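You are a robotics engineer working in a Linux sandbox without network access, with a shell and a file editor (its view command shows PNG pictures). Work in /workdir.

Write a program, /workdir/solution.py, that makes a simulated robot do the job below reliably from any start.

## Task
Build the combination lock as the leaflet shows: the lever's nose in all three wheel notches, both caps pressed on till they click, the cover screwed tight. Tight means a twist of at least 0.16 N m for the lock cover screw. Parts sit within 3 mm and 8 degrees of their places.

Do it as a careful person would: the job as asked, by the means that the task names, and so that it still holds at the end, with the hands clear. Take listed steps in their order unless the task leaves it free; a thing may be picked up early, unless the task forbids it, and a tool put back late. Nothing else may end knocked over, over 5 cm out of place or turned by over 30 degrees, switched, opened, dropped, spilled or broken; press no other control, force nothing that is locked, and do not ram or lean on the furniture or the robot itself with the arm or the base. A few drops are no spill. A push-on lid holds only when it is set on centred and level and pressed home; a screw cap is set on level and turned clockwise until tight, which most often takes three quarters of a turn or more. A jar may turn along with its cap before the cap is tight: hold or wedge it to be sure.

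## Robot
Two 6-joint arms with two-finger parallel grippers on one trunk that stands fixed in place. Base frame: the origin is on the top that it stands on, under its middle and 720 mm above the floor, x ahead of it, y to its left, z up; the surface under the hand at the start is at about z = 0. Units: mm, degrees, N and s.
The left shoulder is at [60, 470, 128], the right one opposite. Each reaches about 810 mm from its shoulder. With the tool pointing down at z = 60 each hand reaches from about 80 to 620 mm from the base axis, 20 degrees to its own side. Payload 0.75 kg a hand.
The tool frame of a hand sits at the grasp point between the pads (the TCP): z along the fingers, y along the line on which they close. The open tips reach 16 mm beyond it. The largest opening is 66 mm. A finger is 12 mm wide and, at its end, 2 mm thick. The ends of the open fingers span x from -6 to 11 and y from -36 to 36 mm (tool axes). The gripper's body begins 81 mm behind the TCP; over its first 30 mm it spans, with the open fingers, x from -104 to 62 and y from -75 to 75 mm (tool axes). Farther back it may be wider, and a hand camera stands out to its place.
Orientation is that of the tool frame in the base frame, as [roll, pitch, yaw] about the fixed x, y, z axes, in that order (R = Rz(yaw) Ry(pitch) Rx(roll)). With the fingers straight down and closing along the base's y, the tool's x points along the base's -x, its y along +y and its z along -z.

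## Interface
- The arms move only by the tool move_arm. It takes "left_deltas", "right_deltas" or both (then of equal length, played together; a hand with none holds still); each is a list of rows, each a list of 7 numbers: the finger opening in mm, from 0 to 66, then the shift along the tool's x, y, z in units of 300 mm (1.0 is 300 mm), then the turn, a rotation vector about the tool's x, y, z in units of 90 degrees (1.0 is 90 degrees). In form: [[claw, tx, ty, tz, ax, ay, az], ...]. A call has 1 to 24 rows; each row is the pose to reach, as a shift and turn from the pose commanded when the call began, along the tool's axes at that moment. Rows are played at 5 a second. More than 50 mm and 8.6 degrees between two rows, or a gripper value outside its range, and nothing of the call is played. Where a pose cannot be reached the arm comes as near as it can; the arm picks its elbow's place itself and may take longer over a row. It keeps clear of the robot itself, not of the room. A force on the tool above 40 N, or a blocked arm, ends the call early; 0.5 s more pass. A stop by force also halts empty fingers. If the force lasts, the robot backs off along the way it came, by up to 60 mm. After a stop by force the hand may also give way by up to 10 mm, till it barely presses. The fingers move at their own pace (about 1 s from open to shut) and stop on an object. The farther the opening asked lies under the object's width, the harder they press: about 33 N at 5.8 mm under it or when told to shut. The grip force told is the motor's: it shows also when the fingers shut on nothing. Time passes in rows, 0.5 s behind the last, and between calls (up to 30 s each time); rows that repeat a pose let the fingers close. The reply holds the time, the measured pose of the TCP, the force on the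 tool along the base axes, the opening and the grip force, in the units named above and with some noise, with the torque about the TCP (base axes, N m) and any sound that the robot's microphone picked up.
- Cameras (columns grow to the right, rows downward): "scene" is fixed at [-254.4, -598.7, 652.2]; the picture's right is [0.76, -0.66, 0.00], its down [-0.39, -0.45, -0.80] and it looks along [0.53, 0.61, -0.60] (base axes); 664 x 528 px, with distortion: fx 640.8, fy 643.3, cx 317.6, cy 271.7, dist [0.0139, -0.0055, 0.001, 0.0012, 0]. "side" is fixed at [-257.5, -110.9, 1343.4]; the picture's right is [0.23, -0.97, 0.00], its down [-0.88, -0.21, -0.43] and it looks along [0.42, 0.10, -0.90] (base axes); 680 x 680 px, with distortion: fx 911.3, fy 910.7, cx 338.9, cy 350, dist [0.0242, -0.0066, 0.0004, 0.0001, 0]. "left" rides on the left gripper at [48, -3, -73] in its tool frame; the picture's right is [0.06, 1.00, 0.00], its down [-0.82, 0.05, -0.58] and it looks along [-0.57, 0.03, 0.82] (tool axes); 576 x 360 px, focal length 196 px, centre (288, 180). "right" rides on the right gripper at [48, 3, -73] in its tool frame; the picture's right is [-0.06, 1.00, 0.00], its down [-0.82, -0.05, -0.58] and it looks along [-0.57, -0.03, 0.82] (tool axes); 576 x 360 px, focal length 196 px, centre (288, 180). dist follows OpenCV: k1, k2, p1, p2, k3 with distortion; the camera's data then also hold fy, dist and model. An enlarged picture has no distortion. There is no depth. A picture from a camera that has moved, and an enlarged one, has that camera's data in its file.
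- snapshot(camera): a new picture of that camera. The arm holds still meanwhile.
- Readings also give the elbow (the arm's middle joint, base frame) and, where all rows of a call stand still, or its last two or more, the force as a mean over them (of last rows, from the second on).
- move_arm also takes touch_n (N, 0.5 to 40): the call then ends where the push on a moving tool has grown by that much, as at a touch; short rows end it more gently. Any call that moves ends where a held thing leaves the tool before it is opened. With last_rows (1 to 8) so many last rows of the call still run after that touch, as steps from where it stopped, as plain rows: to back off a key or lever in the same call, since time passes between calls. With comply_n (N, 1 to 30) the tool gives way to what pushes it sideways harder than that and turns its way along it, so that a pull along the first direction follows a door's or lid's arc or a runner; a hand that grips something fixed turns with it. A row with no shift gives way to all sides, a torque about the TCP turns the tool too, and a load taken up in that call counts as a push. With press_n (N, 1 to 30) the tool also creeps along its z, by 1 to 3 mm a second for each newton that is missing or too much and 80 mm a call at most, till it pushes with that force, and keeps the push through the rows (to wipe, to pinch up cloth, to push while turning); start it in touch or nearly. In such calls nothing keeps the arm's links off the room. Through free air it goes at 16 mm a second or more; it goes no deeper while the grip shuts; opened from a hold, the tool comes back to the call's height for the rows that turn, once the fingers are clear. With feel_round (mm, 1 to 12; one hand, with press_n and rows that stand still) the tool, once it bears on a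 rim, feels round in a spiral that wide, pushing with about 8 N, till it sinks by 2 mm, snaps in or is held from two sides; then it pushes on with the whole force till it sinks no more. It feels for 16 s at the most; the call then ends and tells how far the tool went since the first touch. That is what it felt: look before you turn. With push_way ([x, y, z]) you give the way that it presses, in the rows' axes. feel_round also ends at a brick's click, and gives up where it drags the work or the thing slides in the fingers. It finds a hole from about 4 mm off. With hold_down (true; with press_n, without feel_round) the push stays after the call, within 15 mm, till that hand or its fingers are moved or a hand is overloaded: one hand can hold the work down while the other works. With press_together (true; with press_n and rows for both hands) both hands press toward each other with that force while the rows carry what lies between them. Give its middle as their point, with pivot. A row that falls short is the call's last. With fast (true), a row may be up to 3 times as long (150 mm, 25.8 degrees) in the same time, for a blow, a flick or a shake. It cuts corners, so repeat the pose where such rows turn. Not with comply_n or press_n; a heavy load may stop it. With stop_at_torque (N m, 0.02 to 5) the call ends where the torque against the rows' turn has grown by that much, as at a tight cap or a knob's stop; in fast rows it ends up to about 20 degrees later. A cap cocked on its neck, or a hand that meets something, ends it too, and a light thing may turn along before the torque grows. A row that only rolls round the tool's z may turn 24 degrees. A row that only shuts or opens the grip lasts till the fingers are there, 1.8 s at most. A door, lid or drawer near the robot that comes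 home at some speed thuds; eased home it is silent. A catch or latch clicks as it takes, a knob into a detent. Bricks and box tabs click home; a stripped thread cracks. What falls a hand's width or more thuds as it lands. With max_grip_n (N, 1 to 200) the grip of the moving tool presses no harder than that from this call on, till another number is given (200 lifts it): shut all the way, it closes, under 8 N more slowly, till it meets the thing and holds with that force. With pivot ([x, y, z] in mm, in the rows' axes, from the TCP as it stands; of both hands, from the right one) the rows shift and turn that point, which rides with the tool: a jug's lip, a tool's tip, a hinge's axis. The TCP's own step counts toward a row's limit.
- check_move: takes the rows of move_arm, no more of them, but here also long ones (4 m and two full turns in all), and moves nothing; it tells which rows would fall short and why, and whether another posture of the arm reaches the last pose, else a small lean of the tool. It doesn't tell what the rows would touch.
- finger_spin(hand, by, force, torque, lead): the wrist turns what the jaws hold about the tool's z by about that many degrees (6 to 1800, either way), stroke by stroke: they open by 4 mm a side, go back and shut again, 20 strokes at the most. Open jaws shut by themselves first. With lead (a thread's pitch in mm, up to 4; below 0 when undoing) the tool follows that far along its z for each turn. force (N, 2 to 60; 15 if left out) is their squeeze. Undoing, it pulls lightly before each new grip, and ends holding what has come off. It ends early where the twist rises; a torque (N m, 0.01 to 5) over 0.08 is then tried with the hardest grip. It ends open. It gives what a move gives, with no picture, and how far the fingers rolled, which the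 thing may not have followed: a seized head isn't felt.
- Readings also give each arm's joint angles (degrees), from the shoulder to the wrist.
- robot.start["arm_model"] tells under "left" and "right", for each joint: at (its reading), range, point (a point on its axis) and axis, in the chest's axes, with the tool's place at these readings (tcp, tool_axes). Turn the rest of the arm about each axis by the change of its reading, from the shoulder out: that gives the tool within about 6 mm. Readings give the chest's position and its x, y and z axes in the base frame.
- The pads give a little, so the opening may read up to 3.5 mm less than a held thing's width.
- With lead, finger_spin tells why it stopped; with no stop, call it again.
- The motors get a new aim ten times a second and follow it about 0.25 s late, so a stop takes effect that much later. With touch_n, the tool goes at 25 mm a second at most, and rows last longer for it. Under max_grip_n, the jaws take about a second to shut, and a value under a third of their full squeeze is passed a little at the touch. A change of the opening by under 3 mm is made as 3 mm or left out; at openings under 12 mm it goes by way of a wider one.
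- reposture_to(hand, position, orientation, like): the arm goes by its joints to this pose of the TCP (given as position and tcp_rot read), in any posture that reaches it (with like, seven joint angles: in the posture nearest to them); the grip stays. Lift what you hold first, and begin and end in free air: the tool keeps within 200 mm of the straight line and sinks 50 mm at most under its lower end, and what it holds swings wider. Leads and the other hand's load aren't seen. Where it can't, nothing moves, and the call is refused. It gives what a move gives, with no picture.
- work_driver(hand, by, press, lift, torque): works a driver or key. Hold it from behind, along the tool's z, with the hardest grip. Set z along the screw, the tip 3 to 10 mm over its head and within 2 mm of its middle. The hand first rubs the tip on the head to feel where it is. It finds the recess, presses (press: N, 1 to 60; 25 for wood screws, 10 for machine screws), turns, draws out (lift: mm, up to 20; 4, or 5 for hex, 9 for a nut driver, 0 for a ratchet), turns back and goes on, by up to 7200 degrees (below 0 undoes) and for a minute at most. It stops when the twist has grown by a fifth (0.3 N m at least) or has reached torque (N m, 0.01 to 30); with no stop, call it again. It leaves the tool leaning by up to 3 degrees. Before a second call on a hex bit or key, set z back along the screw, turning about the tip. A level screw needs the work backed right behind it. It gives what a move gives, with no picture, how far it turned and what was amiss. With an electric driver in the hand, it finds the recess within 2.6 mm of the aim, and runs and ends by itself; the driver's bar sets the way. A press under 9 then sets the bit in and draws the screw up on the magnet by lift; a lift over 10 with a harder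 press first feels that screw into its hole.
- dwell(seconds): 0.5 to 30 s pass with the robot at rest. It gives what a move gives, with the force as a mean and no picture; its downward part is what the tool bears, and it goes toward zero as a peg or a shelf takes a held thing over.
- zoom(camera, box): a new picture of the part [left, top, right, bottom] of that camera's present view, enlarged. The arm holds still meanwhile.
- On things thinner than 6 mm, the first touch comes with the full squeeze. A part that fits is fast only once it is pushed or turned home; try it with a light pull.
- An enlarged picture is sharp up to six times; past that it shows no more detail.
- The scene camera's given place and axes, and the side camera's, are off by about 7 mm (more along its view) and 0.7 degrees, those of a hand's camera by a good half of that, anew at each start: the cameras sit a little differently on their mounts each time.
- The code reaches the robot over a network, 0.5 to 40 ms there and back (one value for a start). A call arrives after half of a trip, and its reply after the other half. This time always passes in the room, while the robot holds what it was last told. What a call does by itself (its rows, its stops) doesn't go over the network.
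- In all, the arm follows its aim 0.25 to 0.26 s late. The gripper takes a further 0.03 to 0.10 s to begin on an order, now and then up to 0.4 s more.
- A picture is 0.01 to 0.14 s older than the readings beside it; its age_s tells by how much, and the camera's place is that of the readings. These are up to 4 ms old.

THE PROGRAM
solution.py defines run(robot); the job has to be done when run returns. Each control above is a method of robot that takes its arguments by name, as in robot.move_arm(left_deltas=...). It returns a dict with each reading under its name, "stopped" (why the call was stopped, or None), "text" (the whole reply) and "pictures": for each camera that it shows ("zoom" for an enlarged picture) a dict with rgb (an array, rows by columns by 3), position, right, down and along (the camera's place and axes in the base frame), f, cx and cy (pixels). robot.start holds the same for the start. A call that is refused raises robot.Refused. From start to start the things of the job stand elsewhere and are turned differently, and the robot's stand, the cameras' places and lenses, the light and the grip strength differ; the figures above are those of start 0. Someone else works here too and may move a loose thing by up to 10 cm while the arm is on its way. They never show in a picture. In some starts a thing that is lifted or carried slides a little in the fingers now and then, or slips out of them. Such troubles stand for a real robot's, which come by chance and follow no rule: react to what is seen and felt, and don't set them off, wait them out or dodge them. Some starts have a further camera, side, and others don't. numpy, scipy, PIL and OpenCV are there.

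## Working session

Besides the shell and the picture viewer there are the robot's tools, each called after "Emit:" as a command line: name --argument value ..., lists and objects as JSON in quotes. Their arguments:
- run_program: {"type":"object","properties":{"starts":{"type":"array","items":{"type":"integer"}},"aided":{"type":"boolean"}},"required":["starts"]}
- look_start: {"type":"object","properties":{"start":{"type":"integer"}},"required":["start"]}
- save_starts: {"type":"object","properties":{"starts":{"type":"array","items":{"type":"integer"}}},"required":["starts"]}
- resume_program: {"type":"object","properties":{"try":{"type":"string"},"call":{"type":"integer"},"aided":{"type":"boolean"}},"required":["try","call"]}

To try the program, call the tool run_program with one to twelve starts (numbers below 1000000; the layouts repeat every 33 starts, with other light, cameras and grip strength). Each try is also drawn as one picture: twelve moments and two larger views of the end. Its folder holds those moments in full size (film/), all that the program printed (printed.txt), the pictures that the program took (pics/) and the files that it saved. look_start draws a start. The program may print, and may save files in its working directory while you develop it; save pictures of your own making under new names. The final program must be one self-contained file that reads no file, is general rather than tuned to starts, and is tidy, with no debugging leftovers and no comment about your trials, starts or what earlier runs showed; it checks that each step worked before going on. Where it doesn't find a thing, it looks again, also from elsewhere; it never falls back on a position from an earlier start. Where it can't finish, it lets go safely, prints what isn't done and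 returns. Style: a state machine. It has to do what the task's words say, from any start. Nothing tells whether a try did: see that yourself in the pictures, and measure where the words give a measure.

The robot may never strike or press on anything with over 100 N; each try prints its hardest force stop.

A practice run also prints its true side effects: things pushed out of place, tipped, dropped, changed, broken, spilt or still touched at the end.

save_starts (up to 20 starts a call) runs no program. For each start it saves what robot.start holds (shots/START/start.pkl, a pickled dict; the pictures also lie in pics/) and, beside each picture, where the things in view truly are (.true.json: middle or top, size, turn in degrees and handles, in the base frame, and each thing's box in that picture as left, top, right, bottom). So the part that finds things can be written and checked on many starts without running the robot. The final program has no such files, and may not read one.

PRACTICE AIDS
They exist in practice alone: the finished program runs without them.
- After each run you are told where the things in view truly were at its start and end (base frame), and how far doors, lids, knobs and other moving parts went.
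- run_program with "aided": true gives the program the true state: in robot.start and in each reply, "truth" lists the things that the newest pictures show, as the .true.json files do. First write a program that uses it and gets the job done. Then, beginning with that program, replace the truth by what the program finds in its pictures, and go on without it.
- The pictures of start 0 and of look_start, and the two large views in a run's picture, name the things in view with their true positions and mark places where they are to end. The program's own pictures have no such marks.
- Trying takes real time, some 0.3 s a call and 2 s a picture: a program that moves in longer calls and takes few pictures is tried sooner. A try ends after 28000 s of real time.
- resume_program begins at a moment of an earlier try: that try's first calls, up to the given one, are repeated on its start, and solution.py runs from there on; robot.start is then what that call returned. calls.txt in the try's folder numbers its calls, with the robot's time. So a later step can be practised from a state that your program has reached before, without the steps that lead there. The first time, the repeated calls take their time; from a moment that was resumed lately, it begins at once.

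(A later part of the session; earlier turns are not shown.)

```bash
cd /workdir && cat src/40_shape.py src/50_parts.py
```

```text
# ---------------------------------------------------------------- shapes and how they are fitted to pictures

class Shape:
    """A rigid thing as convex solids, fixed edges and round walls whose outline depends on the view."""

    def __init__(self, spacing):
        self.spacing, self.edges, self.walls, self.solids = spacing, [], [], []

    def along(self, length):
        count = int(np.clip(np.ceil(length / self.spacing), 2, 48))
        return (np.arange(count)[:, None] + 0.5) / count

    def lines(self, *corners):
        for a, b in zip(np.array(corners, float), np.array(corners[1:], float)):
            points = a + self.along(norm(b - a)) * (b - a)
            self.edges.append(np.c_[points, np.tile(unit(b - a), (len(points), 1))])
        return self

    def ring(self, radius, z, at=(0, 0), gap=0.0):
        """A level circle, open by `gap` degrees to either side of the x axis."""
        angle = np.radians(gap + (360 - 2 * gap) * self.along(max(2 * np.pi * radius, 16 * self.spacing)))
        cos, sin, zero = np.cos(angle), np.sin(angle), 0 * angle
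        self.edges.append(np.c_[at[0] + radius * cos, at[1] + radius * sin, z + zero, -sin, cos, zero])
        return self

    def box(self, xs, ys, zs, rounding=0.0):
        """A block; rounded edges show a little inside its corners."""
        low, high = np.array([xs, ys, zs], float).T + [[0.3 * rounding], [-0.3 * rounding]]
        self.solids.append(np.array(list(product(*zip(low, high)))))
        for axis, corner in product(range(3), self.solids[-1]):
            if corner[axis] == low[axis]:
                step = np.eye(3)[axis]
                self.lines(corner + rounding * step, corner + (high[axis] - low[axis] - rounding) * step)
        return self

    def lathe(self, *profile, at=(0, 0), gap=0.0, smooth=False):
        """A round body through (radius, height) points, from the bottom up; a smooth one shows no rims."""
        around = np.radians(np.arange(0, 360, 22.5))
        rims = [np.c_[at[0] + r * np.cos(around), at[1] + r * np.sin(around), z + 0 * around] for r, z in profile]
        self.solids.append(np.vstack(rims))
        for (r0, z0), (r1, z1) in zip(profile, profile[1:]):
            for t in self.along(np.hypot(r1 - r0, z1 - z0))[:, 0]:
                self.walls.append([*at, r0 + t * (r1 - r0), z0 + t * (z1 - z0), (r1 - r0) / (z1 - z0)])
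        for radius, z in () if smooth else profile:
            self.ring(radius, z, at, gap)
        return self

    @cached_property
    def corners(self):
        return np.vstack(self.solids)

    @cached_property
    def skin(self):
        """Points spread over its surface."""
        return np.vstack([self.corners, self.outline(np.array([1e3, 0, 0]))[0][::4]])

    @cached_property
    def middle(self):
        return (self.corners.min(0) + self.corners.max(0)) / 2

    @cached_property
    def radius(self):
        return norm(self.corners - self.middle, axis=1).max()

    @cached_property
    def flip(self):
        return shift(z=2 * self.middle[Z]) @ rot(X, 180)

    @cached_property
    def breadth(self):
        return np.ptp(self.corners, axis=0)[:2].min()

    @cached_property
    def grain(self):
        """The step in which its place is searched."""
        return max(1.3, min(self.radius / 14, self.breadth / 10))

    @cached_property
    def faces(self):
        return [np.unique(ConvexHull(solid).equations.round(4), axis=0) for solid in self.solids]

    def outline(self, eye):
        """Points and directions of all edges as seen from `eye`, hidden ones included."""
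        edges = list(self.edges)
        if self.walls:
            x, y, radius, z, slope = np.array(self.walls).T
            cosine = (radius + slope * (eye[Z] - z)) / np.hypot(eye[X] - x, eye[Y] - y)
            seen = abs(cosine) < 0.97
            for side in (-1, 1):
                angle = np.arctan2(eye[Y] - y, eye[X] - x) + side * np.arccos(np.clip(cosine, -1, 1))
                cos, sin = np.cos(angle), np.sin(angle)
                edges.append(np.c_[x + radius * cos, y + radius * sin, z, slope * cos, slope * sin, 1 + 0 * z][seen])
        edges = np.vstack(edges)
        return edges[:, :3], unit(edges[:, 3:])

    def hides(self, points, eye, margin):
        """Which points the solids, grown by `margin`, hide from `eye`."""
        hidden = np.zeros(len(points), bool)
        for faces in self.faces:
            start = faces[:, :3] @ points.T + faces[:, 3:] - margin
            rise = faces[:, :3] @ eye[:, None] + faces[:, 3:] - margin - start
            cross = -start / np.where(rise == 0, 1e-9, rise)
            enter = np.where(rise < 0, cross, 0).max(0)
            hidden |= np.maximum(enter, 0) < np.where(rise >= 0, cross, 1).min(0)
        return hidden


FINGER_SECTIONS = np.array([  # z, x from, x to, inner face, outer face
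    [15.8, -1.1, 8.8, -0.3, 1.1], [-25, -16.5, 16.5, 4.0, 19.5], [-52, -27, 27, 7.0, 27], [-72, -27, 27, 7.0, 27]])
FINGER_TIP, PAD_MIDDLE = 15.8, 3.5
HOUSING = [((-22, 22), (-73, 73), (-102, -72)), ((-118, -56), (-32, 32), (-142, -89)),
           ((38, 63), (-22, 22), (-96, -70)), ((-56, 40), (-38, 38), (-215, -80))]


def finger_corners(width, side):
    return np.array([[[x, side * (width / 2 + y), z] for x, y in ((x0, y0), (x1, y0), (x1, y1), (x0, y1))]
                     for z, x0, x1, y0, y1 in FINGER_SECTIONS])


@lru_cache(maxsize=None)
def finger_shape(width):
    shape = Shape(1.5)
    for side in (-1, 1):
        sections = finger_corners(width, side)
        shape.solids += [np.vstack(sections[:2]), np.vstack(sections[1:])]
        shape.lines(*sections[0], sections[0, 0])
        for tip, knuckle in zip(*sections[:2]):
            shape.lines(tip, knuckle)
    return shape


def seen_edges(shape, pose, view, others=()):
    """The edge samples of a placed shape that a view shows: points, pixels, normals and pixels per mm."""
    eye = apply(inv(pose), view.eye)
    points, tangents = shape.outline(eye)
    keep = view.inside(view.project(apply(pose, points))[0], 4)
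    keep[keep] = ~shape.hides(points[keep], eye, -0.08)
    points, tangents = apply(pose, points[keep]), tangents[keep] @ pose[:3, :3].T
    keep = np.ones(len(points), bool)
    for other, place in [*others, view.fingers]:
        if other is not shape:
            keep[keep] = ~other.hides(apply(inv(place), points[keep]), apply(inv(place), view.eye), 0.4)
    pixels, depth = view.project(points[keep])
    along = view.project(points[keep] + 0.1 * tangents[keep])[0] - pixels
    return points[keep], pixels, unit(along)[:, ::-1] * [1, -1], view.focal / depth


@lru_cache(maxsize=12)
def log_picture(view, level):
    if level:
        return cv2.pyrDown(log_picture(view, level - 1))
    return cv2.GaussianBlur(np.log(view.rgb.astype(np.float32) + 15), (0, 0), 0.8)


def sample(image, pixels):
    flat = pixels.reshape(len(pixels), -1, 2).astype(np.float32)
    values = cv2.remap(image, flat, None, cv2.INTER_LINEAR, borderMode=cv2.BORDER_REPLICATE)
    return values.reshape(pixels.shape[:-1] + image.shape[2:])


def edge_strength(across, along):
    """0 to 1, from the changes of log colour across and along an expected edge."""
    contrast = np.maximum(np.sqrt(np.maximum((across ** 2).sum(-1) - 3 * (along ** 2).sum(-1), 0)) - 0.015, 0)
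    return contrast / (contrast + 0.1)


def find_edges(view, pixels, normals, reach):
    """Offsets along the normals to edges within about `reach` pixels, and how strong these are."""
    level = int(np.clip(np.ceil(np.log2(np.median(reach) / 3.2)), 0, 4))
    taps = np.arange(-10, 11)
    tangents = normals[:, ::-1] * [-1, 1]
    spots = (pixels[:, None, None] / 2 ** level + taps[:, None, None] * normals[:, None, None]
             + np.array([-1, 0, 1])[:, None] * tangents[:, None, None])
    strip = sample(log_picture(view, level), spots)
    strength = edge_strength((strip[:, 2:] - strip[:, :-2]).mean(2), strip[:, 1:-1, 2] - strip[:, 1:-1, 0])
    before, peak, after = strength[:, :-2], strength[:, 1:-1], strength[:, 2:]
    offset = (taps[2:-2] + (before - after) / np.minimum(2 * (before + after - 2 * peak), -1e-6)) * 2 ** level
    weight = np.where((peak > before) & (peak >= after), peak * np.exp(-0.5 * (offset / reach[:, None]) ** 2), 0)
    return (weight ** 2 * offset).sum(1) / ((weight ** 2).sum(1) + 1e-9), weight.max(1)


@dataclass
class Fit:
    pose: np.ndarray
    score: float = 0.0
    seen: int = 0


def fit(shape, pose, views, spread, reach, axes=np.eye(4), others=(), slack=0.3):
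    """Fit a shape's pose to the edges in some views.

    `spread` is how far each shift and turn along `axes` may go, `reach` how far off the edges may be
    at first, and `slack` how far the views may disagree. The score is the share of edges found.
    """
    frame = make_pose(apply(pose, shape.middle), axes[:3, :3])
    state = np.zeros(6 + 2 * len(views))
    stiffness = 1 / np.r_[spread, np.full(2 * len(views), slack if len(views) > 1 else 1e-3)] ** 2
    for blur in np.geomspace(reach, 0.3, 4 + int(2 * np.log2(max(reach / 0.3, 1)))).tolist() + [0.3]:
        placed = frame @ small_pose(state[:6]) @ inv(frame) @ pose
        normal, pull, found = np.diag(stiffness), -stiffness * state, []
        for i, view in enumerate(views):
            points, pixels, normals, scale = seen_edges(shape, placed, view, others)
            if len(points) < 6:
                continue
            drift = slice(6 + 2 * i, 8 + 2 * i)
            width = np.hypot(blur * scale, 0.8)
            offset, strength = find_edges(view, pixels + scale[:, None] * state[drift], normals, width)
            lean = ((pixels - view.centre) * normals).sum(1) / view.focal
            push = np.c_[normals, -lean] @ view.pose[:3, :3].T @ frame[:3, :3]
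            slopes = np.zeros((len(points), len(state)))
            slopes[:, :3], slopes[:, drift] = push, normals
            slopes[:, 3:6] = np.radians(np.cross(apply(inv(frame), points) - state[:3], push))
            weight = strength * (scale / width) ** 2 * min(1.0, 60 / len(points))
            normal += slopes.T @ (weight[:, None] * slopes)
            pull += slopes.T @ (weight * offset / scale)
            found.append(strength)
        state += np.linalg.solve(normal, pull)
    found = np.concatenate(found + [np.zeros(1)])
    return Fit(frame @ small_pose(state[:6]) @ inv(frame) @ pose, float(found.mean()), len(found) - 1)


def centre_on_fingers(arm, views):
    """Correct the place of a hand camera by where it sees its own fingertips."""
    own = [view for view in views if view.arm is arm]
    fits = [fit(*view.fingers, [view], [2] * 3 + [0.01] * 3, 2.0) for view in own]
    error = np.median([apply(inv(view.tool), found.pose[:3, 3]) for view, found in zip(own, fits)], 0)
    arm.mount = shift(*-error) @ arm.mount
    for view in own:
        view.update()


def calibrate(arms, views):
    """Find the joint offsets and camera mounts; gives the median error in pixels."""
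    tracks = feature_tracks(views)
    adjust_bundle(arms, views, tracks, np.geomspace(40, 0.6, 13).tolist() + [0.6] * 5, 6.0)
    for arm in arms:
        centre_on_fingers(arm, views)
    return adjust_bundle(arms, views, tracks, [2, 1, 0.6, 0.6, 0.6, 0.6], 0.1)


# ---------------------------------------------------------------- the lock and its parts
# The lock's frame stands on the bench under the main post, its x axis towards the bolt's end.

PILLARS, THIN_PIN, BOLT_PIN, LEVER_PIN = ((76, -31), (-34, 32)), (36, 31), (72, 0), (46.5, 0)


def base_shape():
    shape = Shape(2.5).box((-73, 117), (-60, 60), (0, 22.6), 1.8).box((-43.6, 87), (-42.1, 42.1), (22, 28), 0.7)
    shape.lathe((11, 29), (11, 34)).lathe((6, 34), (6, 74.8), (4.5, 76.3))
    shape.lathe((3, 29), (3, 54.3), (2, 55.3), at=THIN_PIN).lathe((3.5, 29), (3.5, 40.2), (2.5, 41.2), at=BOLT_PIN)
    for place in PILLARS:
        shape.lathe((6.9, 29), (6.9, 81.8), at=place).ring(3, 81.8, place)
    return shape.box((58, 84), (12.5, 17.5), (29, 34.8), 1).box((58, 84), (-17.5, -12.5), (29, 34.8), 1)


def notched(shape):
    return shape.lines((26.6, 4.5, 5), (19, 4.5, 5), (19, -4.5, 5), (26.6, -4.5, 5))


def cap_shape(radius, bore):
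    return Shape(0.8).lathe((radius, 0), (radius, 10.6), (radius - 1.2, 12.3)).ring(radius, 7.6).ring(bore, 0)


def bolt_shape():
    shape = Shape(1.5).box((-15.5, 28.5), (-12, 12), (0, 17.5), 1).box((-36.3, -15), (-12, 12), (0, 4.5), 1)
    return shape.lathe((3.5, 4.5), (3.5, 35.3), (2.5, 36.3), at=(-25.5, 0)).ring(4.8, 17.5)


def lever_shape():
    shape = Shape(1.0).box((-8.9, 8.9), (-8.9, 8.9), (0, 23), 1).box((8, 26), (-3, 3), (0, 23), 1)
    return shape.ring(4.2, 23).ring(4.2, 0)


def cover_shape():
    shape = Shape(3.0).box((-69, 69), (-46, 46), (0, 62), 2).lathe((14.1, 62), (14.1, 78)).ring(3.5, 78)
    for x, y in PILLARS:
        shape.ring(3.4, 62, (x - 22, y))
    return shape


def driver_shape():
    """The screwdriver, standing on its tip."""
    shape = Shape(2.0).lathe((0.8, 0), (2.3, 5), (2.3, 99.5), smooth=True).ring(2.3, 12.7).ring(2.3, 99.5)
    shape.lathe((8.5, 99.5), (12.7, 102.5), (13.7, 107.5), (12.6, 118.5), (12.9, 124.3), smooth=True).ring(12.9, 124.3)
    handle = (12.9, 124.3), (16, 142.5), (16.4, 162.5), (16.9, 185.2), (16.3, 192.5), (14.7, 198.7), (4, 202.2)
    return shape.lathe(*handle, smooth=True).ring(16.9, 185.2)


BASE, BOLT, LEVER, COVER, DRIVER = base_shape(), bolt_shape(), lever_shape(), cover_shape(), driver_shape()
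WHEEL = notched(Shape(1.5).lathe((27, 0), (27, 5), gap=9.6).ring(14.2, 5).ring(6.45, 5))
NOTCH = notched(Shape(0.7))
NOTCH.solids = WHEEL.solids
TRAY = Shape(6.0).box((-113.6, 113.6), (-85, 85), (0, 9.6))
BOARD = Shape(5.0).box((-82, 82), (-90, 90), (0, 9.8)).box((45, 71), (-90, 0), (9.8, 16), 1)
BOARD.lathe((2.5, 9.8), (2.5, 18), at=(57.3, 60))
LEAFLET = Shape(200.0)
for slab in range(10):
    LEAFLET.box((16 * slab - 8, 300), (-232, 232), (0, 26 * (slab + 1)))
POST_CAP, LEVER_CAP = cap_shape(10.5, 6.5), cap_shape(8.0, 4.0)
SPACER = Shape(1.0).lathe((12.4, 0), (12.4, 4)).ring(7.0, 4)
DISC = Shape(1.2).lathe((17.6, 0), (17.6, 5.5), (17, 6)).ring(6.6, 6)
SPRING = Shape(0.8).lathe((6.05, 0), (6.05, 16)).ring(3.6, 16).ring(3.6, 0)
PLUNGER = Shape(0.8).lathe((6.8, 0), (6.8, 18.7), (4, 21.8)).ring(6.8, 11.2).ring(3.5, 0)
SCREW = Shape(0.6).lathe((2, -12), (3, -10.5), (3, 0)).lathe((5.5, 0), (5.5, 3), (4.3, 4.1))


def grips(point, width, depths, turns=(0, 180), tilts=range(-180, 180, 5), across=(PAD_MIDDLE,), skews=(0,)):
    """Tool poses that pinch a part at `point`, the tips `depths` beyond it; with their widths and costs."""
    turn, tilt, skew, depth, x = grid(turns, tilts, skews, depths, across)
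    poses = shift(*point) @ rot(Z, turn) @ rot(Y, tilt) @ DOWN @ rot(Z, skew) @ shift(-x, 0, depth - FINGER_TIP)
    costs = 0.25 * (max(depths) - depth) + 0.1 * abs(x - PAD_MIDDLE) + 2 * (skew != 0)
    return poses, np.full(len(poses), width), costs


def round_grips(shape, height, depths):
    """Grips across a small round part, and from end to end for moving it while it lies."""
    return [grips((0, 0, height), shape.breadth, depths, (0,)),
            grips(shape.middle, 2 * shape.middle[Z], (3,), (0,), (-90, 90), skews=(90,))]


class Kind:
    """A kind of part: its shape, the turns that leave it the same, how it can lie and be held."""

    def __init__(self, shape, holds=(), rests=(0,), round_=True, reversible=False):
        self.shape, self.round = shape, round_
        if holds:
            self.grips, self.widths, self.costs = (np.concatenate(column) for column in zip(*holds))
        self.spins = rot(Z, np.arange(0.0, 360, 15 if round_ else 360))
        if reversible:
            self.spins = np.vstack([self.spins, shape.flip @ self.spins])
        self.rests = [self.grounded(turn if np.ndim(turn) else rot(Y, turn)) for turn in rests]

    def grounded(self, turn):
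        """The pose with this turn that has its middle over the origin and touches the plane z = 0."""
        centred = turn @ shift(*-self.shape.middle)
        return shift(z=-apply(centred, self.shape.corners)[:, Z].min()) @ centred


RIM_TURNS = [turn for turn in range(0, 360, 10) if 25 < (turn + 90) % 180 < 155]
wheel = Kind(WHEEL, [grips((0, 0, 2.5), 54, (7.5, 4.5, 1.9), RIM_TURNS, (-20, -10, 0, 10, 20))], round_=False)
spacer = Kind(SPACER, [grips((0, 0, 2), 24.8, (7, 4, 1.5), (0,), (-20, -10, 0, 10, 20))], reversible=True)
disc = Kind(DISC, [grips((0, 0, 3), 35.2, (7.5, 4.5, 2.4), (0,), (-20, -10, 0, 10, 20))])
post_cap = Kind(POST_CAP, round_grips(POST_CAP, 6.5, (4.5, 2.5)), (0, 90, 180))
lever_cap = Kind(LEVER_CAP, round_grips(LEVER_CAP, 6.5, (4.5, 2.5)), (0, 90, 180))
spring = Kind(SPRING, round_grips(SPRING, 9, (6.5, 4, 2)), (0, 90), reversible=True)
plunger = Kind(PLUNGER, round_grips(PLUNGER, 11, (7, 4, 2)), (0, 90, 180))
screw = Kind(SCREW, [grips((0, 0, 1.5), 11, (3.5, 2.5), (0,), across=(2, PAD_MIDDLE, 5.5)),
                     grips((0, 0, 1), 11.5, (3,), (0,), (-76, 76), skews=(-25, 25)),
                     grips((0, 0, -4), 15.5, (2.4,), (0,), (-76, 76), skews=(-65, 65, 90)),
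                     grips((0, 0, -6), 6, (1.5,), (0,), (-135, -125, 125, 135, 180))], (76, 180))
bolt = Kind(BOLT, [grips((x, 0, 12), 24, (4,)) for x in (0, 10, 16, 22)], round_=False)
lever = Kind(LEVER, [grips((0, 0, 13), 17.8, (7, 3)), grips((8.5, 0, 11.5), 35, (3,), (90, 270))],
             (0, rot(X, 90), -90), round_=False, reversible=True)
cover = Kind(COVER, [grips((0, 0, 70), 28.2, (6,), range(0, 360, 15), (-10, 0, 10))], round_=False)
driver = Kind(DRIVER, [grips((0, 0, 112), 27, (9, 6), (0,), (-116, -104, 104, 116))], (87,))
AXIAL_GRIP, HANDLE_WIDTH = shift(z=141) @ DOWN @ shift(x=-1), 32.0
base, tray, board = (Kind(shape, round_=False) for shape in (BASE, TRAY, BOARD))

# Colours as logarithms of red over green, blue over green and green, all relative to the bench top.
BRASS, STEEL, COPPER, BRONZE = (0.29, -0.8, 0.4), (0.08, -0.02, 1.0), (0.69, -0.57, -0.2), (0.24, -0.42, -0.25)
RED, BLUE, LIME, GREEN = (1.1, -0.15, -0.4), (-0.35, 0.54, 0.05), (-0.52, -0.54, 0.2), (-0.2, -0.26, -0.04)
BLACK, WOOD = (0.07, 0.02, -0.64), (0.36, -0.42, 0.2)


@dataclass(eq=False)
class Part:
    name: str
    kind: Kind
    colour: tuple
    seat: np.ndarray = None     # its place in the lock's frame
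    mouth: float = 0.0          # the height at which it first meets what it goes onto
    drop: float = 0.0           # how far above the seat it may be let go
    pose: np.ndarray = None
    fitted: bool = False

    @property
    def shape(self):
        return self.kind.shape

    @property
    def middle(self):
        return apply(self.pose, self.shape.middle)

    @property
    def target(self):
        return shift(z=self.drop) @ self.seat

    @property
    def entry(self):
        return self.mouth - self.seat[Z, 3]


def leaflet():
    """The parts in the order in which they go in."""
    parts = []
    for level, (metal, colour) in enumerate((('brass', BRASS), ('steel', STEEL), ('copper', COPPER))):
        parts += [Part(f'{metal} wheel', wheel, colour, shift(z=34 + 9 * level), 76.3, 3),
                  Part(f'spacer {level + 1}', spacer, LIME, shift(z=39 + 9 * level), 76.3, 8)]
    return parts + [
        Part('drive disc', disc, BLACK, shift(z=61), 76.3, 3),
        Part('post cap', post_cap, RED, shift(z=68.5), 76.3),
        Part('bolt', bolt, STEEL, shift(*BOLT_PIN, 29), 41.2),
        Part('lever', lever, BRASS, shift(*LEVER_PIN, 33.5) @ rot(Z, 180), 65.5),
        Part('lever cap', lever_cap, BLUE, shift(*LEVER_PIN, 57.7), 65.5),
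        Part('spring', spring, STEEL, shift(*THIN_PIN, 29), 55.3, 10),
        Part('plunger', plunger, BRASS, shift(*THIN_PIN, 45), 55.3),
        Part('cover', cover, GREEN, shift(22, 0, 23), 82),
        *[Part(f'screw {k + 1}', screw, STEEL, shift(*place, 85), 97, 6) for k, place in enumerate(PILLARS)]]
```

```bash
cd /workdir && cat src/60_space.py
```

```text
# ---------------------------------------------------------------- free space and planning in it

CELL, MAP_CORNER, MAP_SHAPE = 1.5, np.array([-150.0, -570.0]), (560, 880)
LEVELS = np.r_[0:30:2, 30:102:3, 102:200:12, 230, 600]
HOVER, MOVE_COST = 45.0, 3.0
BEST_UPWARD = np.array([0.12, 0, -1])   # in tool axes: a slight lean puts the camera more nearly overhead


def map_cells(points):
    cells = np.clip(np.rint((points[..., :2] - MAP_CORNER) / CELL), 0, np.subtract(MAP_SHAPE, 1)).astype(int)
    return cells[..., 0], cells[..., 1]


def draw_solids(things):
    """A height map of (shape, pose) pairs."""
    height = np.zeros(MAP_SHAPE, np.float32)
    solids = [apply(pose, solid) for shape, pose in things for solid in shape.solids]
    for solid in sorted(solids, key=lambda corners: corners[:, Z].max()):
        outline = cv2.convexHull(np.rint(16 * (solid[:, 1::-1] - MAP_CORNER[::-1]) / CELL).astype(np.int32))
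        cv2.fillConvexPoly(height, outline, float(solid[:, Z].max()), shift=4)
    return height


def reshaped(mask, operation, deep, wide):
    """A mask on the map, opened, closed or grown with an oval of this size."""
    oval = cv2.getStructuringElement(cv2.MORPH_ELLIPSE, (int(wide / CELL) | 1, int(deep / CELL) | 1))
    return cv2.morphologyEx(mask.astype(np.uint8), operation, oval)


def footprints(things, grow):
    return reshaped(draw_solids(things) > 0, cv2.MORPH_DILATE, 2 * grow + 1, 2 * grow + 1)


def robot_body():
    """The room that the robot keeps free round its mast and shoulders."""
    shape = Shape(50.0)
    for radius, top in ((56, 70), (38, 110), (20, 590)):
        shape.lathe((radius, 0), (radius, top))
    for side, (radius, top) in product((-1, 1), ((118, 80), (88, 130), (50, 190))):
        shape.lathe((radius, 0), (radius, top), at=(60, 470 * side))
    return shape, np.eye(4)


def lattice(near, far, counts):
    """Points that fill the block between two four-cornered sections."""
    u, v, w = (t[:, None] for t in grid(*[np.linspace(0, 1, count) for count in counts]))
    a, b, c, d = near[:, None] * (1 - w) + far[:, None] * w
    return (a * (1 - u) + b * u) * (1 - v) + (d * (1 - u) + c * u) * v


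@lru_cache(maxsize=None)
def hand_points(opening):
    blocks = []
    for side in (-1, 1):
        tip, knuckle, root, _ = finger_corners(opening, side)
        blocks += [lattice(tip, knuckle, (4, 2, 10)), lattice(knuckle, root, (5, 3, 4))]
    for spans in HOUSING:
        blocks.append(np.transpose(grid(*[np.linspace(a, b, int((b - a) / 22) + 2) for a, b in spans])))
    return np.vstack(blocks)


class Space:
    """Where things stand, as heights and as the room to the side at each level."""

    def __init__(self, obstacles, things):
        self.height = np.maximum(obstacles, draw_solids([robot_body(), *things]))
        self.shunned = []   # tool poses near which something went wrong
        self.rooms = np.array([np.minimum(4 * CELL * cv2.distanceTransform(
            (self.height <= level).astype(np.uint8), cv2.DIST_L2, 5), 255).astype(np.uint8) for level in LEVELS])

    def room(self, points, below=0.0):
        """How far points, lowered by `below`, are from the nearest thing beside them."""
        cells, z = map_cells(points), points[..., Z] - below
        level = np.minimum(np.searchsorted(LEVELS, z), len(LEVELS) - 1)
        return np.where(z >= self.height[cells], self.rooms[level, *cells] / 4, 0)

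    def crowding(self, tools, points, margin=0.0):
        """0 where points that ride with the tool have ample room, up to 1 where little; inf where they hit."""
        back = np.maximum(FINGER_TIP - points[:, Z], 0)
        spare = self.room(apply(tools, points), 0.3 + 0.05 * back + margin) - (0.5 + 0.05 * back + margin)
        tight = (1 - spare / (4 + 0.08 * back)).max(-1, initial=0)
        return np.where(tight < 1, tight ** 2, np.inf)

    def posture_cost(self, arm, tools):
        """How awkward tool poses are for an arm; inf where it cannot take them."""
        joints = np.nan_to_num(arm.inverse(tools), nan=999)
        slack = np.minimum(joints - JOINT_LOW, JOINT_HIGH - joints)
        cost = (2 * np.clip(1 - slack / 30, 0, 1) ** 2 + (joints * [0, 0, 0, 1 / 120, 0, 1 / 250]) ** 2).sum(-1)
        elbow_room = self.room(arm.frames(joints)[0][..., :3, 3])
        return np.where((slack > 0).all(-1) & (elbow_room > 40), cost, np.inf)

    def hand_cost(self, arm, tools, openings):
        """The cost of bringing an open hand down to each of some tool poses."""
        cost = np.maximum(self.posture_cost(arm, tools), self.posture_cost(arm, shift(z=HOVER + 15) @ tools))
        for opening in set(openings):
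            rows = np.flatnonzero((openings == opening) & np.isfinite(cost))
            for chunk in np.array_split(rows, len(rows) // 500 + 1):
                cost[chunk] += 4 * self.crowding(tools[chunk], hand_points(opening))
        for pose in self.shunned:
            probes = apply(tools, 20 * np.eye(3)) - apply(pose, 20 * np.eye(3))
            cost += 2 * np.exp(-(probes ** 2).sum((1, 2)) / 300)
        return cost

    def clearings(self, count, keep_off):
        """Level, open spots between the arms where a part can be set down."""
        x, y = grid(np.arange(90, 400, 10), np.arange(-160, 260, 10))
        cells = map_cells(np.c_[x, y])
        spots = np.c_[x, y, self.height[cells]]
        level = (ndimage.minimum_filter(self.height, 41)[cells] > spots[:, Z] - 1) & (spots[:, Z] < 15)
        level &= footprints(keep_off, 25)[cells] == 0
        room = np.minimum(self.room(spots, -2), 60) + 0.5 * self.room(spots, -40)
        worth = np.where(level & (self.room(spots, -2) > 28), room - 0.3 * norm(spots[:, :2] - (130, 10), axis=1), -1e9)
        chosen = []
        while len(chosen) < count and worth.max() > -1e9:
            chosen.append(spots[worth.argmax()])
            worth[norm(spots - chosen[-1], axis=1) < 50] = -1e9
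        return chosen

    def bears(self, shape, pose):
        """Whether a thing has a level floor under it and some room round it."""
        points = apply(pose, shape.skin)
        points[:, Z] = points[:, Z].min() + 2
        return np.ptp(self.height[map_cells(points)]) < 1 and self.room(points).min() > 8

    def route(self, arm, T, points, heights):
        """Waypoints to a pose, at the first of some heights that keeps the points of hand and load clear."""
        goal = arm.inverse(T)
        ends = arm.forward(np.array([arm.aim, goal]))
        probes = np.vstack([np.zeros(3), points[points[:, Z] > -10][::12]])
        middle = arm.inverse(shift(300, -150 * arm.sign, 220) @ DOWN)
        for margin, via, height in product((14, 4), ([], [middle]), heights):
            first, last = (raised(arm, end, height) for end in ends)
            path = np.array([arm.aim, first, *via, last, goal])
            if np.isnan(path).any():
                continue
            tools = arm.forward(arm.between(path, 15))
            away = norm((apply(tools, probes)[:, None] - apply(ends, probes))[..., :2], axis=-1).max(2).min(1)
            tools, margins = tools[away > 6], np.minimum(margin, 0.4 * (away[away > 6, None] - 6))
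            if np.isfinite(self.crowding(tools, points, margins) + self.posture_cost(arm, tools)).all():
                return path[1:]
        raise Trouble('there is no clear way')


def raised(arm, T, height):
    """Joints for a pose lifted to at least `height`, drawn in if the arm is too short."""
    if T[Z, 3] >= height:
        return arm.inverse(T)
    T = shift(z=height - T[Z, 3]) @ T
    wrist = apply(T, (0, 0, -HAND_LENGTH)) - arm.shoulder
    excess = max(norm(wrist[:2]) - np.sqrt(595 ** 2 - wrist[Z] ** 2), 0)
    return arm.inverse(shift(*-excess * unit(wrist[:2])) @ T)


def jaw_opening(width):
    return np.minimum(np.ceil(width + 10), WIDE_OPEN)


@dataclass
class Move:
    """One pick and place: the part's pose at both ends and the tool's pose on the part."""
    arm: Arm
    start: np.ndarray
    goal: np.ndarray
    grip: np.ndarray
    width: float
    final: bool = False
    cost: float = 0.0


def grip_costs(space, arm, kind, poses, tilt_scale):
    """For each pose of a part and each grip the least cost, and the spin of the part that gives it."""
    turned = poses[:, None] @ kind.spins
    upward = np.einsum('psi,gij->psgj', turned[..., Z, :3], kind.grips[:, :3, :3])
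    tilt, roll = angle_between(upward, -UP), 90 - angle_between(upward, np.eye(3)[Y])
    least_roll = abs(roll).min((1, 2), keepdims=True)
    pose, spin, grip = index = np.nonzero((tilt < 58) & (abs(roll) < least_roll + 8))
    cost = np.full(tilt.shape, np.inf)
    cost[index] = (space.hand_cost(arm, turned[pose, spin] @ kind.grips[grip], jaw_opening(kind.widths[grip]))
                   + (angle_between(upward[index], BEST_UPWARD) / tilt_scale) ** 2 + (roll[index] / 15) ** 2
                   + kind.costs[grip])
    return cost.min(1), cost.argmin(1)


def plan_move(space, arms, finishers, kind, pose, seat, spots):
    """The first move of the cheapest chain that takes a part to its seat, by way of `spots` if need be."""
    stations = [shift(*spot + 1.5 * UP) @ rot(Z, turn) @ rest for spot in spots for rest in kind.rests
                for turn in range(0, 360, 360 if kind.round and abs(rest[Z, Z]) > 0.999 else 30)]
    poses = np.array([pose, *(station for station in stations if space.bears(kind.shape, station)), seat])
    tables = []
    for arm in arms:
        loose, seated = grip_costs(space, arm, kind, poses[:-1], 35), grip_costs(space, arm, kind, poses[-1:], 14)
        tables.append([np.vstack(pair) for pair in zip(loose, seated)])
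    cost, spin = map(np.array, zip(*tables))
    cost[[arm not in finishers for arm in arms], -1] = np.inf
    to_go = np.r_[np.full(len(poses) - 1, np.inf), 0]
    for _ in range(4):
        onward = cost + to_go[:, None]
        total = MOVE_COST + cost + onward.min(1, keepdims=True)
        to_go[1:-1] = total.min((0, 2))[1:-1]
    a, g = np.unravel_index(total[:, 0].argmin(), total[:, 0].shape)
    goal = onward[a, :, g].argmin()
    return Move(arms[a], poses[0] @ kind.spins[spin[a, 0, g]], poses[goal] @ kind.spins[spin[a, goal, g]],
                kind.grips[g], kind.widths[g], goal == len(poses) - 1, total[a, 0, g])
```

```bash
cd /workdir && cat src/70_bench.py
```

```text
# ---------------------------------------------------------------- the survey of the bench

SURVEY_ROWS = {'left': (80, 230, 380, 540), 'right': (-40, -180, -310)}
SURVEY_COLUMNS = (90, 270, 450), (130, 340, 490)
SURVEY_BOX = np.array([0.25, 0, 0.75, 0.5])     # the part of the picture above the fingers
BENCH_LOW, BENCH_HIGH = (-0.11, -0.16, -0.75), (0.13, 0.16, 0.5)
HOLLOW_KINDS = post_cap, lever_cap, plunger
PEG_SHOULDER, BACK_ROW, TALLEST, WALL = 18.0, 440, 104.0, 1000.0


def survey_postures(arm, lap):
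    """Joints from which a hand's camera sees the bench from many sides; each lap gives other ones."""
    yaw, way, slant = grid(np.arange(0, 360, 15), np.arange(0, 360, 30), (8, 18, 28))
    looks = rot(Z, way) @ rot(Y, slant) @ rot(Z, yaw - way) @ DOWN @ shift(z=-320) @ rot(Y, 10)
    rows = SURVEY_ROWS[arm.side]
    spots = [(x, y) for columns, order in zip(SURVEY_COLUMNS, (rows, rows[::-1]))
             for row, y in enumerate(order) for x in columns[::1 - 2 * (row % 2)]]
    for k, spot in enumerate(spots, 31 * lap):
        tools = shift(*spot) @ looks @ shift(*-arm.mount[:3, 3])
        joints = np.nan_to_num(arm.inverse(tools), nan=999)
        hand = apply(tools, hand_points(WIDE_OPEN)[::3])
        safe = (np.all((joints > JOINT_LOW) & (joints < JOINT_HIGH), -1) & (arm.frames(joints)[0][:, Y, 3] < 490)
                & np.all((hand > (20, -600, 140)) & (hand < (560, 490, 600)), (1, 2))
                & (norm(tools[:, :2, 3], axis=1) > 175) & (norm(hand[..., :2], axis=-1).min(1) > 70))
        cost = (abs(joints[:, 5] - 130 * np.sin(0.9 * k)) / 30 + abs(wrap(way - 137.5 * k)) / 60
                + abs(slant - (24 if k % 3 else 10)) / 10)
        if safe.any():
            yield joints[np.argmin(np.where(safe, cost, np.inf))]


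def parking(arm):
    return shift(380, -370 * arm.sign, 230) @ rot(Z, 25 * arm.sign) @ DOWN


def silhouette(view, things, grow):
    """The pixels that (shape, pose) pairs cover."""
    mask = np.zeros(view.size[::-1], np.uint8)
    for shape, pose in things:
        for solid in shape.solids:
            pixels, depth = view.project(apply(pose, solid))
            if depth.min() > 10:
                cv2.fillConvexPoly(mask, cv2.convexHull(np.rint(pixels).astype(np.int32)), 1)
    return cv2.dilate(mask, np.ones((2 * grow + 1, 2 * grow + 1)))


def open_pixels(view):
    return 1 - silhouette(view, [view.fingers], 3)


def mosaic(views, height):
    """The median of all views laid onto the map at a height; NaN where under two see it."""
    layers = np.full((*MAP_SHAPE, 3, len(views)), 255, np.uint8)
    count = np.zeros(MAP_SHAPE, int)
    for k, view in enumerate(views):
        laid = view.from_above(np.dstack([view.rgb, 255 * open_pixels(view)]), MAP_CORNER, CELL, MAP_SHAPE, height)
        seen = laid[..., 3] == 255
        layers[seen, :, k] = laid[seen, :3]
        count += seen
    layers.sort(kind='stable')
    middle = [np.take_along_axis(layers, index[..., None, None], 3)[..., 0] for index in ((count - 1) // 2, count // 2)]
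    return np.where(count[..., None] >= 2, np.mean(middle, 0, np.float32), np.nan)


def tint(rgb, white):
    red, green, blue = np.moveaxis(np.log((rgb + 4) / (white + 4), dtype=np.float32), -1, 0)
    return np.stack([red - green, blue - green, green], -1)


def like_bench(tints):
    return np.all((tints > BENCH_LOW) & (tints < BENCH_HIGH), -1)


def bar(reach, turn):
    ends = np.rint(reach * (1 + np.outer((-1, 1), rot(Z, turn)[:2, X]))).astype(int).tolist()
    return cv2.line(np.zeros((2 * reach + 1, 2 * reach + 1), np.uint8), *ends, 1)


@lru_cache(maxsize=48)
def edge_maps(view, level):
    """The strength of edges in a picture, 0 to 255, for eight directions of their normal."""
    right, down = (cv2.Sobel(log_picture(view, level), -1, *order, scale=0.25) for order in ((1, 0), (0, 1)))
    turns = rot(Z, 22.5 * np.arange(8))[:, :2, X].tolist()
    return np.array([255 * edge_strength(cos * right + sin * down, cos * down - sin * right)
                     for cos, sin in turns], np.uint8)


def best_views(views, point, others, count):
    """The nearest views that show a point."""
    def shows(view):
        return view.inside(view.project(point)[0], 6) and not any(
            shape.hides(apply(inv(pose), [point]), apply(inv(pose), view.eye), 0)[0]
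            for shape, pose in [*others, view.fingers])
    return sorted(filter(shows, views), key=lambda view: norm(view.eye - point) / view.focal)[:count]


def search(kind, spot, floors, views, others):
    """For each way a thing can lie, the pose near a spot in which its edges match the views best."""
    shape, trials = kind.shape, []
    span = shape.grain * np.arange(-6, 7)
    offsets = np.transpose(grid(span, span, np.subtract(floors, np.mean(floors))))
    for rest in kind.rests:
        upright = kind.round and abs(rest[Z, Z]) > 0.999
        for turn in [0] if upright else np.arange(0, 360, min(15, 120 * shape.grain / shape.radius)):
            pose = shift(*spot, np.mean(floors)) @ rot(Z, turn) @ rest
            middle, total, count = apply(pose, shape.middle), np.zeros(len(offsets)), 0
            for view in views:
                _, pixels, normals, scale = seen_edges(shape, pose, view, others)
                if len(pixels) > 6:
                    level = int(np.clip(np.log2(shape.grain * scale.mean()), 0, 4))
                    maps, few = edge_maps(view, level), slice(None, None, len(pixels) // 80 + 1)
                    moved = pixels[few, None] + view.project(middle + offsets)[0] - view.project(middle)[0]
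                    column, row = np.clip(np.rint(moved / 2 ** level), 0, np.array(maps.shape[:0:-1]) - 1).astype(int).T
                    total += maps[np.rint(heading(normals[few]) / 22.5).astype(int) % 8, row, column].sum(1) / 255
                    count += len(moved)
            trials.append(Fit(shift(*offsets[total.argmax()]) @ pose, total.max() / (count + 20), count))
    return sorted(trials, key=lambda trial: -trial.score)


def lettering(pose, views):
    """How much of the cover's yellow lettering shows where it should be."""
    points = apply(pose, np.transpose(grid(range(28, 50), range(8, 16), [62])))
    colours = [sample(log_picture(view, 0), view.project(points)[0]) for view in views
               if view.inside(view.project(points)[0]).all()]
    return np.median([np.std(colour[:, 0] - colour[:, 1]) for colour in colours] or [0])


def hollowness(shape, pose, views, others):
    """Above zero if a part's bore shows where it should be, below zero if it shows at the other end."""
    around = np.c_[rot(Z, np.arange(0, 360, 30))[:, :2, X], np.zeros(12)]
    votes = [0.0]
    for view, (height, sign) in product(views, ((-0.6, 1), (2 * shape.middle[Z] + 0.6, -1))):
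        centre = apply(pose, (0, 0, height))
        facing = -sign * pose[:3, Z] @ unit(view.eye - centre)
        if facing > 0.3 and best_views([view], centre, others, 1):
            bore, rim = (np.median(sample(log_picture(view, 0), view.project(
                apply(pose, share * shape.breadth * around + (0, 0, height)))[0]).max(-1)) for share in (0.12, 0.39))
            votes.append(sign * facing * (rim - bore - 0.35))
    return sum(votes)


def find_notch(pose, view, others):
    """A wheel's pose, turned to where its notch shows best."""
    def clarity(turned):
        _, pixels, normals, scale = seen_edges(NOTCH, turned, view, others)
        return find_edges(view, pixels, normals, np.hypot(0.6 * scale, 0.8))[1].mean() if len(pixels) > 12 else 0

    turned = max(pose @ rot(Z, np.arange(0, 360, 3)), key=clarity)
    return turned if clarity(turned) > 1.25 * clarity(pose) > 0 else pose


def examine(kind, spot, floor, views, others):
    """The best pose of a thing near a spot, on a floor given as a height map."""
    shape, on_pegs = kind.shape, kind in (wheel, spacer, disc)
    floors = np.unique(floor[map_cells(spot + np.transpose(grid((-8, 8), (-8, 8))))])
    floors = np.r_[floors, [PEG_SHOULDER] * bool(on_pegs and floors.max())] - 0.3
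    middle = np.r_[spot, floors.max() + apply(kind.rests[0], shape.middle)[Z] + 2]
    others = [(other, pose) for other, pose in others
              if norm(apply(pose, other.middle) - middle) < other.radius + shape.radius + 40]
    views = best_views(views, middle, others, 7)
    trials = search(kind, spot, floors, views, others)
    if len(views) < 2 or trials[0].score < 0.2:
        return Fit(None)

    def refine(pose, reach, tilt=0.1, lift=0.7):
        return fit(shape, pose, views, (reach, reach, lift, tilt, tilt, 8), reach, others=others)

    starts = []
    for trial in trials:
        if trial.score > 0.8 * trials[0].score and all(norm(pose_step(inv(pose) @ trial.pose)[3:]) > 20 for pose in starts):
            starts.append(trial.pose)
    fits = [refine(pose, 1.2 * shape.grain) for pose in starts[:4]]
    if kind is cover:
        return refine(max((fits[0].pose, fits[0].pose @ rot(Z, 180)), key=lambda pose: lettering(pose, views)), 3)
    best = max(fits, key=lambda found: found.score * (found.seen > 60))
    if best.seen <= 60:
        return Fit(None)
    if kind in HOLLOW_KINDS and abs(best.pose[Z, Z]) > 0.9 and hollowness(shape, best.pose, views, others) < 0:
        best = refine(best.pose @ shape.flip, 1.0)
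    if not on_pegs and np.ptp(floor[map_cells(apply(best.pose, shape.corners))]) > 0:
        leaning = refine(refine(best.pose, 3.5, 12, 4).pose, 2.5, 8, 3)
        if leaning.score > best.score + 0.05:
            return leaning
    return best


class Survey:
    """Pictures of the whole bench, and what can be found in them."""

    def __init__(self, views):
        self.views, self.examined, self.mosaics = views, {}, {}
        near = mosaic(views, 5)[map_cells(np.transpose(grid(range(30, 480, 6), range(-250, 450, 6))))]
        hues = tint(near, np.ones(3))[:, :2]
        self.white = np.median(near[norm(hues - np.nanmedian(hues, 0), axis=1) < 0.1], 0)

    def tints(self, height):
        """The map's colours at a height; zero where they are not known."""
        if height not in self.mosaics:
            self.mosaics[height] = np.nan_to_num(tint(mosaic(self.views, height), self.white))
        return self.mosaics[height]

    def verdicts(self, view, known):
        """For each pixel, as three masks, whether it shows the bench top, a known thing or something else."""
        colour = tint(cv2.GaussianBlur(view.rgb, (0, 0), 1.5).astype(np.float32), self.white)
        bench = cv2.erode(like_bench(colour).astype(np.uint8), np.ones((3, 3)))
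        thing = silhouette(view, known, 2)
        return np.dstack([bench & ~thing, thing, ~bench & ~thing]) & open_pixels(view)[..., None]

    def votes(self, masks, level):
        laid = [view.from_above(mask, MAP_CORNER, CELL, MAP_SHAPE, level) for view, mask in zip(self.views, masks)]
        return np.moveaxis(sum(laid), -1, 0)

    def leaflet(self):
        """The room taken by the leaflet, which leans back from its white lower margin."""
        white = np.clip(self.tints(5)[..., 2], 0, 0.8) * (norm(self.tints(5)[..., :2], axis=-1) < 0.2)
        x, y, turn = grid(range(BACK_ROW, 620, 4), range(-200, 500, 15), np.arange(-9, 10, 1.5))
        poses, margin = shift(x, y) @ rot(Z, turn), np.transpose(grid([4], range(-210, 211, 14), [0]))
        on, before = (white[map_cells(apply(poses, margin - (back, 0, 0)))].mean(1) for back in (0, 9))
        return LEAFLET, poses[np.argmax(2 * on - before)]

    def obstacles(self, known):
        """A height map of what stands on the bench besides the known things: all that no view sees through.

        The bench's left edge is taken for a wall.
        """
        masks = [self.verdicts(view, known) for view in self.views]
        bench, thing, other = self.votes(masks, 0)
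        labels = ndimage.label(reshaped((bench + thing > 0) & (other <= 2 * bench), cv2.MORPH_OPEN, 4, 4))[0]
        taken = (labels != np.bincount(labels[labels > 0]).argmax()) & (footprints(known, 6) == 0)
        solid = reshaped(taken, cv2.MORPH_OPEN, 32, 32)
        for view, mask in zip(self.views, masks):
            mask[..., 0] &= cv2.warpPerspective(1 - solid, view.homography(MAP_CORNER, CELL, 0), view.size)
        height = np.full(MAP_SHAPE, TALLEST, np.float32)
        for level in (90, 75, 62, 50, 35, 20):
            bench, _, other = self.votes(masks, level)
            height[(reshaped((bench >= 2) | (bench > other), cv2.MORPH_OPEN, 8, 8) > 0) & (height > level)] = level
        leaflet = draw_solids([self.leaflet()])
        height = np.where(leaflet > 0, leaflet, solid * cv2.dilate(solid * height, np.ones((9, 9))))
        (near, far), (left, _) = map_cells(np.array([[220, 420], [BACK_ROW, 420]]))
        height[:, left + int(np.median(np.c_[solid[near:far, left:], np.ones(far - near)].argmax(1))):] = WALL
        return height

    def blobs(self, part, heights, taken, known):
        """Spots where a patch of the part's colour and size has plain or known surroundings, the likeliest first."""
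        half, reach, response = part.shape.breadth / 2 / CELL, int(1.2 * part.shape.radius / CELL) + 4, 0
        for height in heights:
            unlike = np.minimum(50 * norm((self.tints(height) - part.colour) * (3, 3, 1), axis=-1) + 10, 255)
            unlike = cv2.GaussianBlur(unlike.astype(np.float32), (0, 0), 0.3 * half)
            around = np.min([cv2.morphologyEx(unlike, cv2.MORPH_CLOSE, bar(reach, turn)) for turn in range(0, 180, 30)], 0)
            response = np.maximum(response, 1 - unlike / around)
        plain = (like_bench(self.tints(5)) & self.tints(5).any(-1) | known).astype(np.float32)
        inner, outer = (cv2.boxFilter(plain, -1, (size, size), normalize=False) for size in (2 * reach + 1, 2 * reach + 21))
        response = response * ((outer - inner) / ((2 * reach + 21) ** 2 - (2 * reach + 1) ** 2)) ** 2
        peaks = np.argwhere((response == ndimage.maximum_filter(response, int(2 * half))) & (response > 0.04) & ~taken)
        for peak in sorted(map(tuple, peaks), key=lambda peak: -response[peak]):
            if not taken[peak]:
                labels = ndimage.label(response >= 0.5 * response[peak])[0]
                blob = labels == labels[peak]
                taken = taken | blob
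                self.like = response[peak] #dev
                yield MAP_CORNER + CELL * np.argwhere(blob).mean(0)

    def find(self, part, floors, others, obstacles=0, heights=(5, 15, 24)):
        """Look for a part on the bench or on `floors`, clear of other things; gives its pose or None."""
        floor = draw_solids(floors)
        taken = footprints([robot_body(), *others], 3) + obstacles > 0
        taken[:map_cells(np.zeros(2))[X]] = True
        known = (footprints(others + floors, 10) > 0) | (part.shape.radius > 50)
        best = Fit(None, 0.22)
        self.log = [] #dev
        for spot in islice(self.blobs(part, (60,) if part.kind is cover else heights, taken, known), 12):
            key = part.kind, *np.rint(spot), len(floors)
            if key not in self.examined:
                self.examined[key] = examine(part.kind, spot, floor, self.views, others)
            found = self.examined[key]
            self.log.append((spot, self.like, found.score, found.pose)) #dev
            if found.score > best.score and not taken[map_cells(apply(found.pose, part.shape.middle))]:
                best = found
            if best.score > (0.4 if part.kind is screw else 0.5):
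                break
        note('FOUND', part.name, [(*s.round().tolist(), round(c, 2)) for s, l, c, p in self.log], None if best.pose is None else pose_step(best.pose)) #dev
        return best.pose


class Bench:
    """What is known of the things on the bench."""

    def __init__(self):
        self.lock, self.driver = Part('lock base', base, BRONZE), Part('screwdriver', driver, RED)
        self.board, self.tray = Part('board', board, WOOD), Part('tray', tray, WOOD)
        self.parts = leaflet()
        self.obstacles = np.zeros(MAP_SHAPE, np.float32)

    @property
    def floors(self):
        return placed([self.board, self.tray])

    @property
    def assembly(self):
        return placed([self.lock, *(part for part in self.parts if part.fitted)])

    def loose(self, but=None):
        return placed([part for part in (self.driver, *self.parts) if not part.fitted and part is not but])

    def others(self, but=None):
        return self.assembly + self.loose(but)

    def space(self, but=None):
        return Space(self.obstacles, self.floors + self.others(but))

    def place_lock(self, pose):
        self.lock.pose = pose
        for part in self.parts:
            if part.fitted:
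                part.pose = pose @ part.seat

    def find_lock(self, survey):
        """Look for the lock where it last was, then anywhere."""
        if self.lock.pose is not None:
            views = best_views(survey.views, self.lock.middle, [], 8)
            found = fit(BASE, self.lock.pose, views, (3, 3, 0.7, 0.1, 0.1, 2), 3, others=self.assembly)
            if found.score > 0.3:
                return self.place_lock(found.pose)
        pose = survey.find(self.lock, [], [])
        if pose is None:
            raise Trouble('the lock base is not to be seen')
        self.place_lock(pose)

    def take_stock(self, survey):
        """Find all things, the largest first and strays on the lock last, and map what else stands about."""
        searched_before = self.lock.pose is not None
        self.find_lock(survey)
        wanted = sorted((part for part in (self.driver, *self.parts) if not part.fitted), key=lambda part: -part.shape.radius)
        for thing in self.board, self.tray, *wanted:
            thing.pose = None
        for floor in self.board, self.tray:
            floor.pose = survey.find(floor, [], self.assembly + self.floors)
        for part in wanted:
            if part.shape.radius > 60:
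                part.pose = survey.find(part, self.floors, self.others())
        self.obstacles = survey.obstacles(self.floors + self.others())
        for part in wanted:
            if part.pose is None:
                part.pose = survey.find(part, self.floors, self.others(), self.obstacles)
        for part in wanted:
            if part.pose is None and searched_before:
                part.pose = survey.find(part, self.floors + self.assembly, self.loose(), self.obstacles, (28, 40, 90))


def placed(things):
    return [(thing.shape, thing.pose) for thing in things if thing.pose is not None]
```

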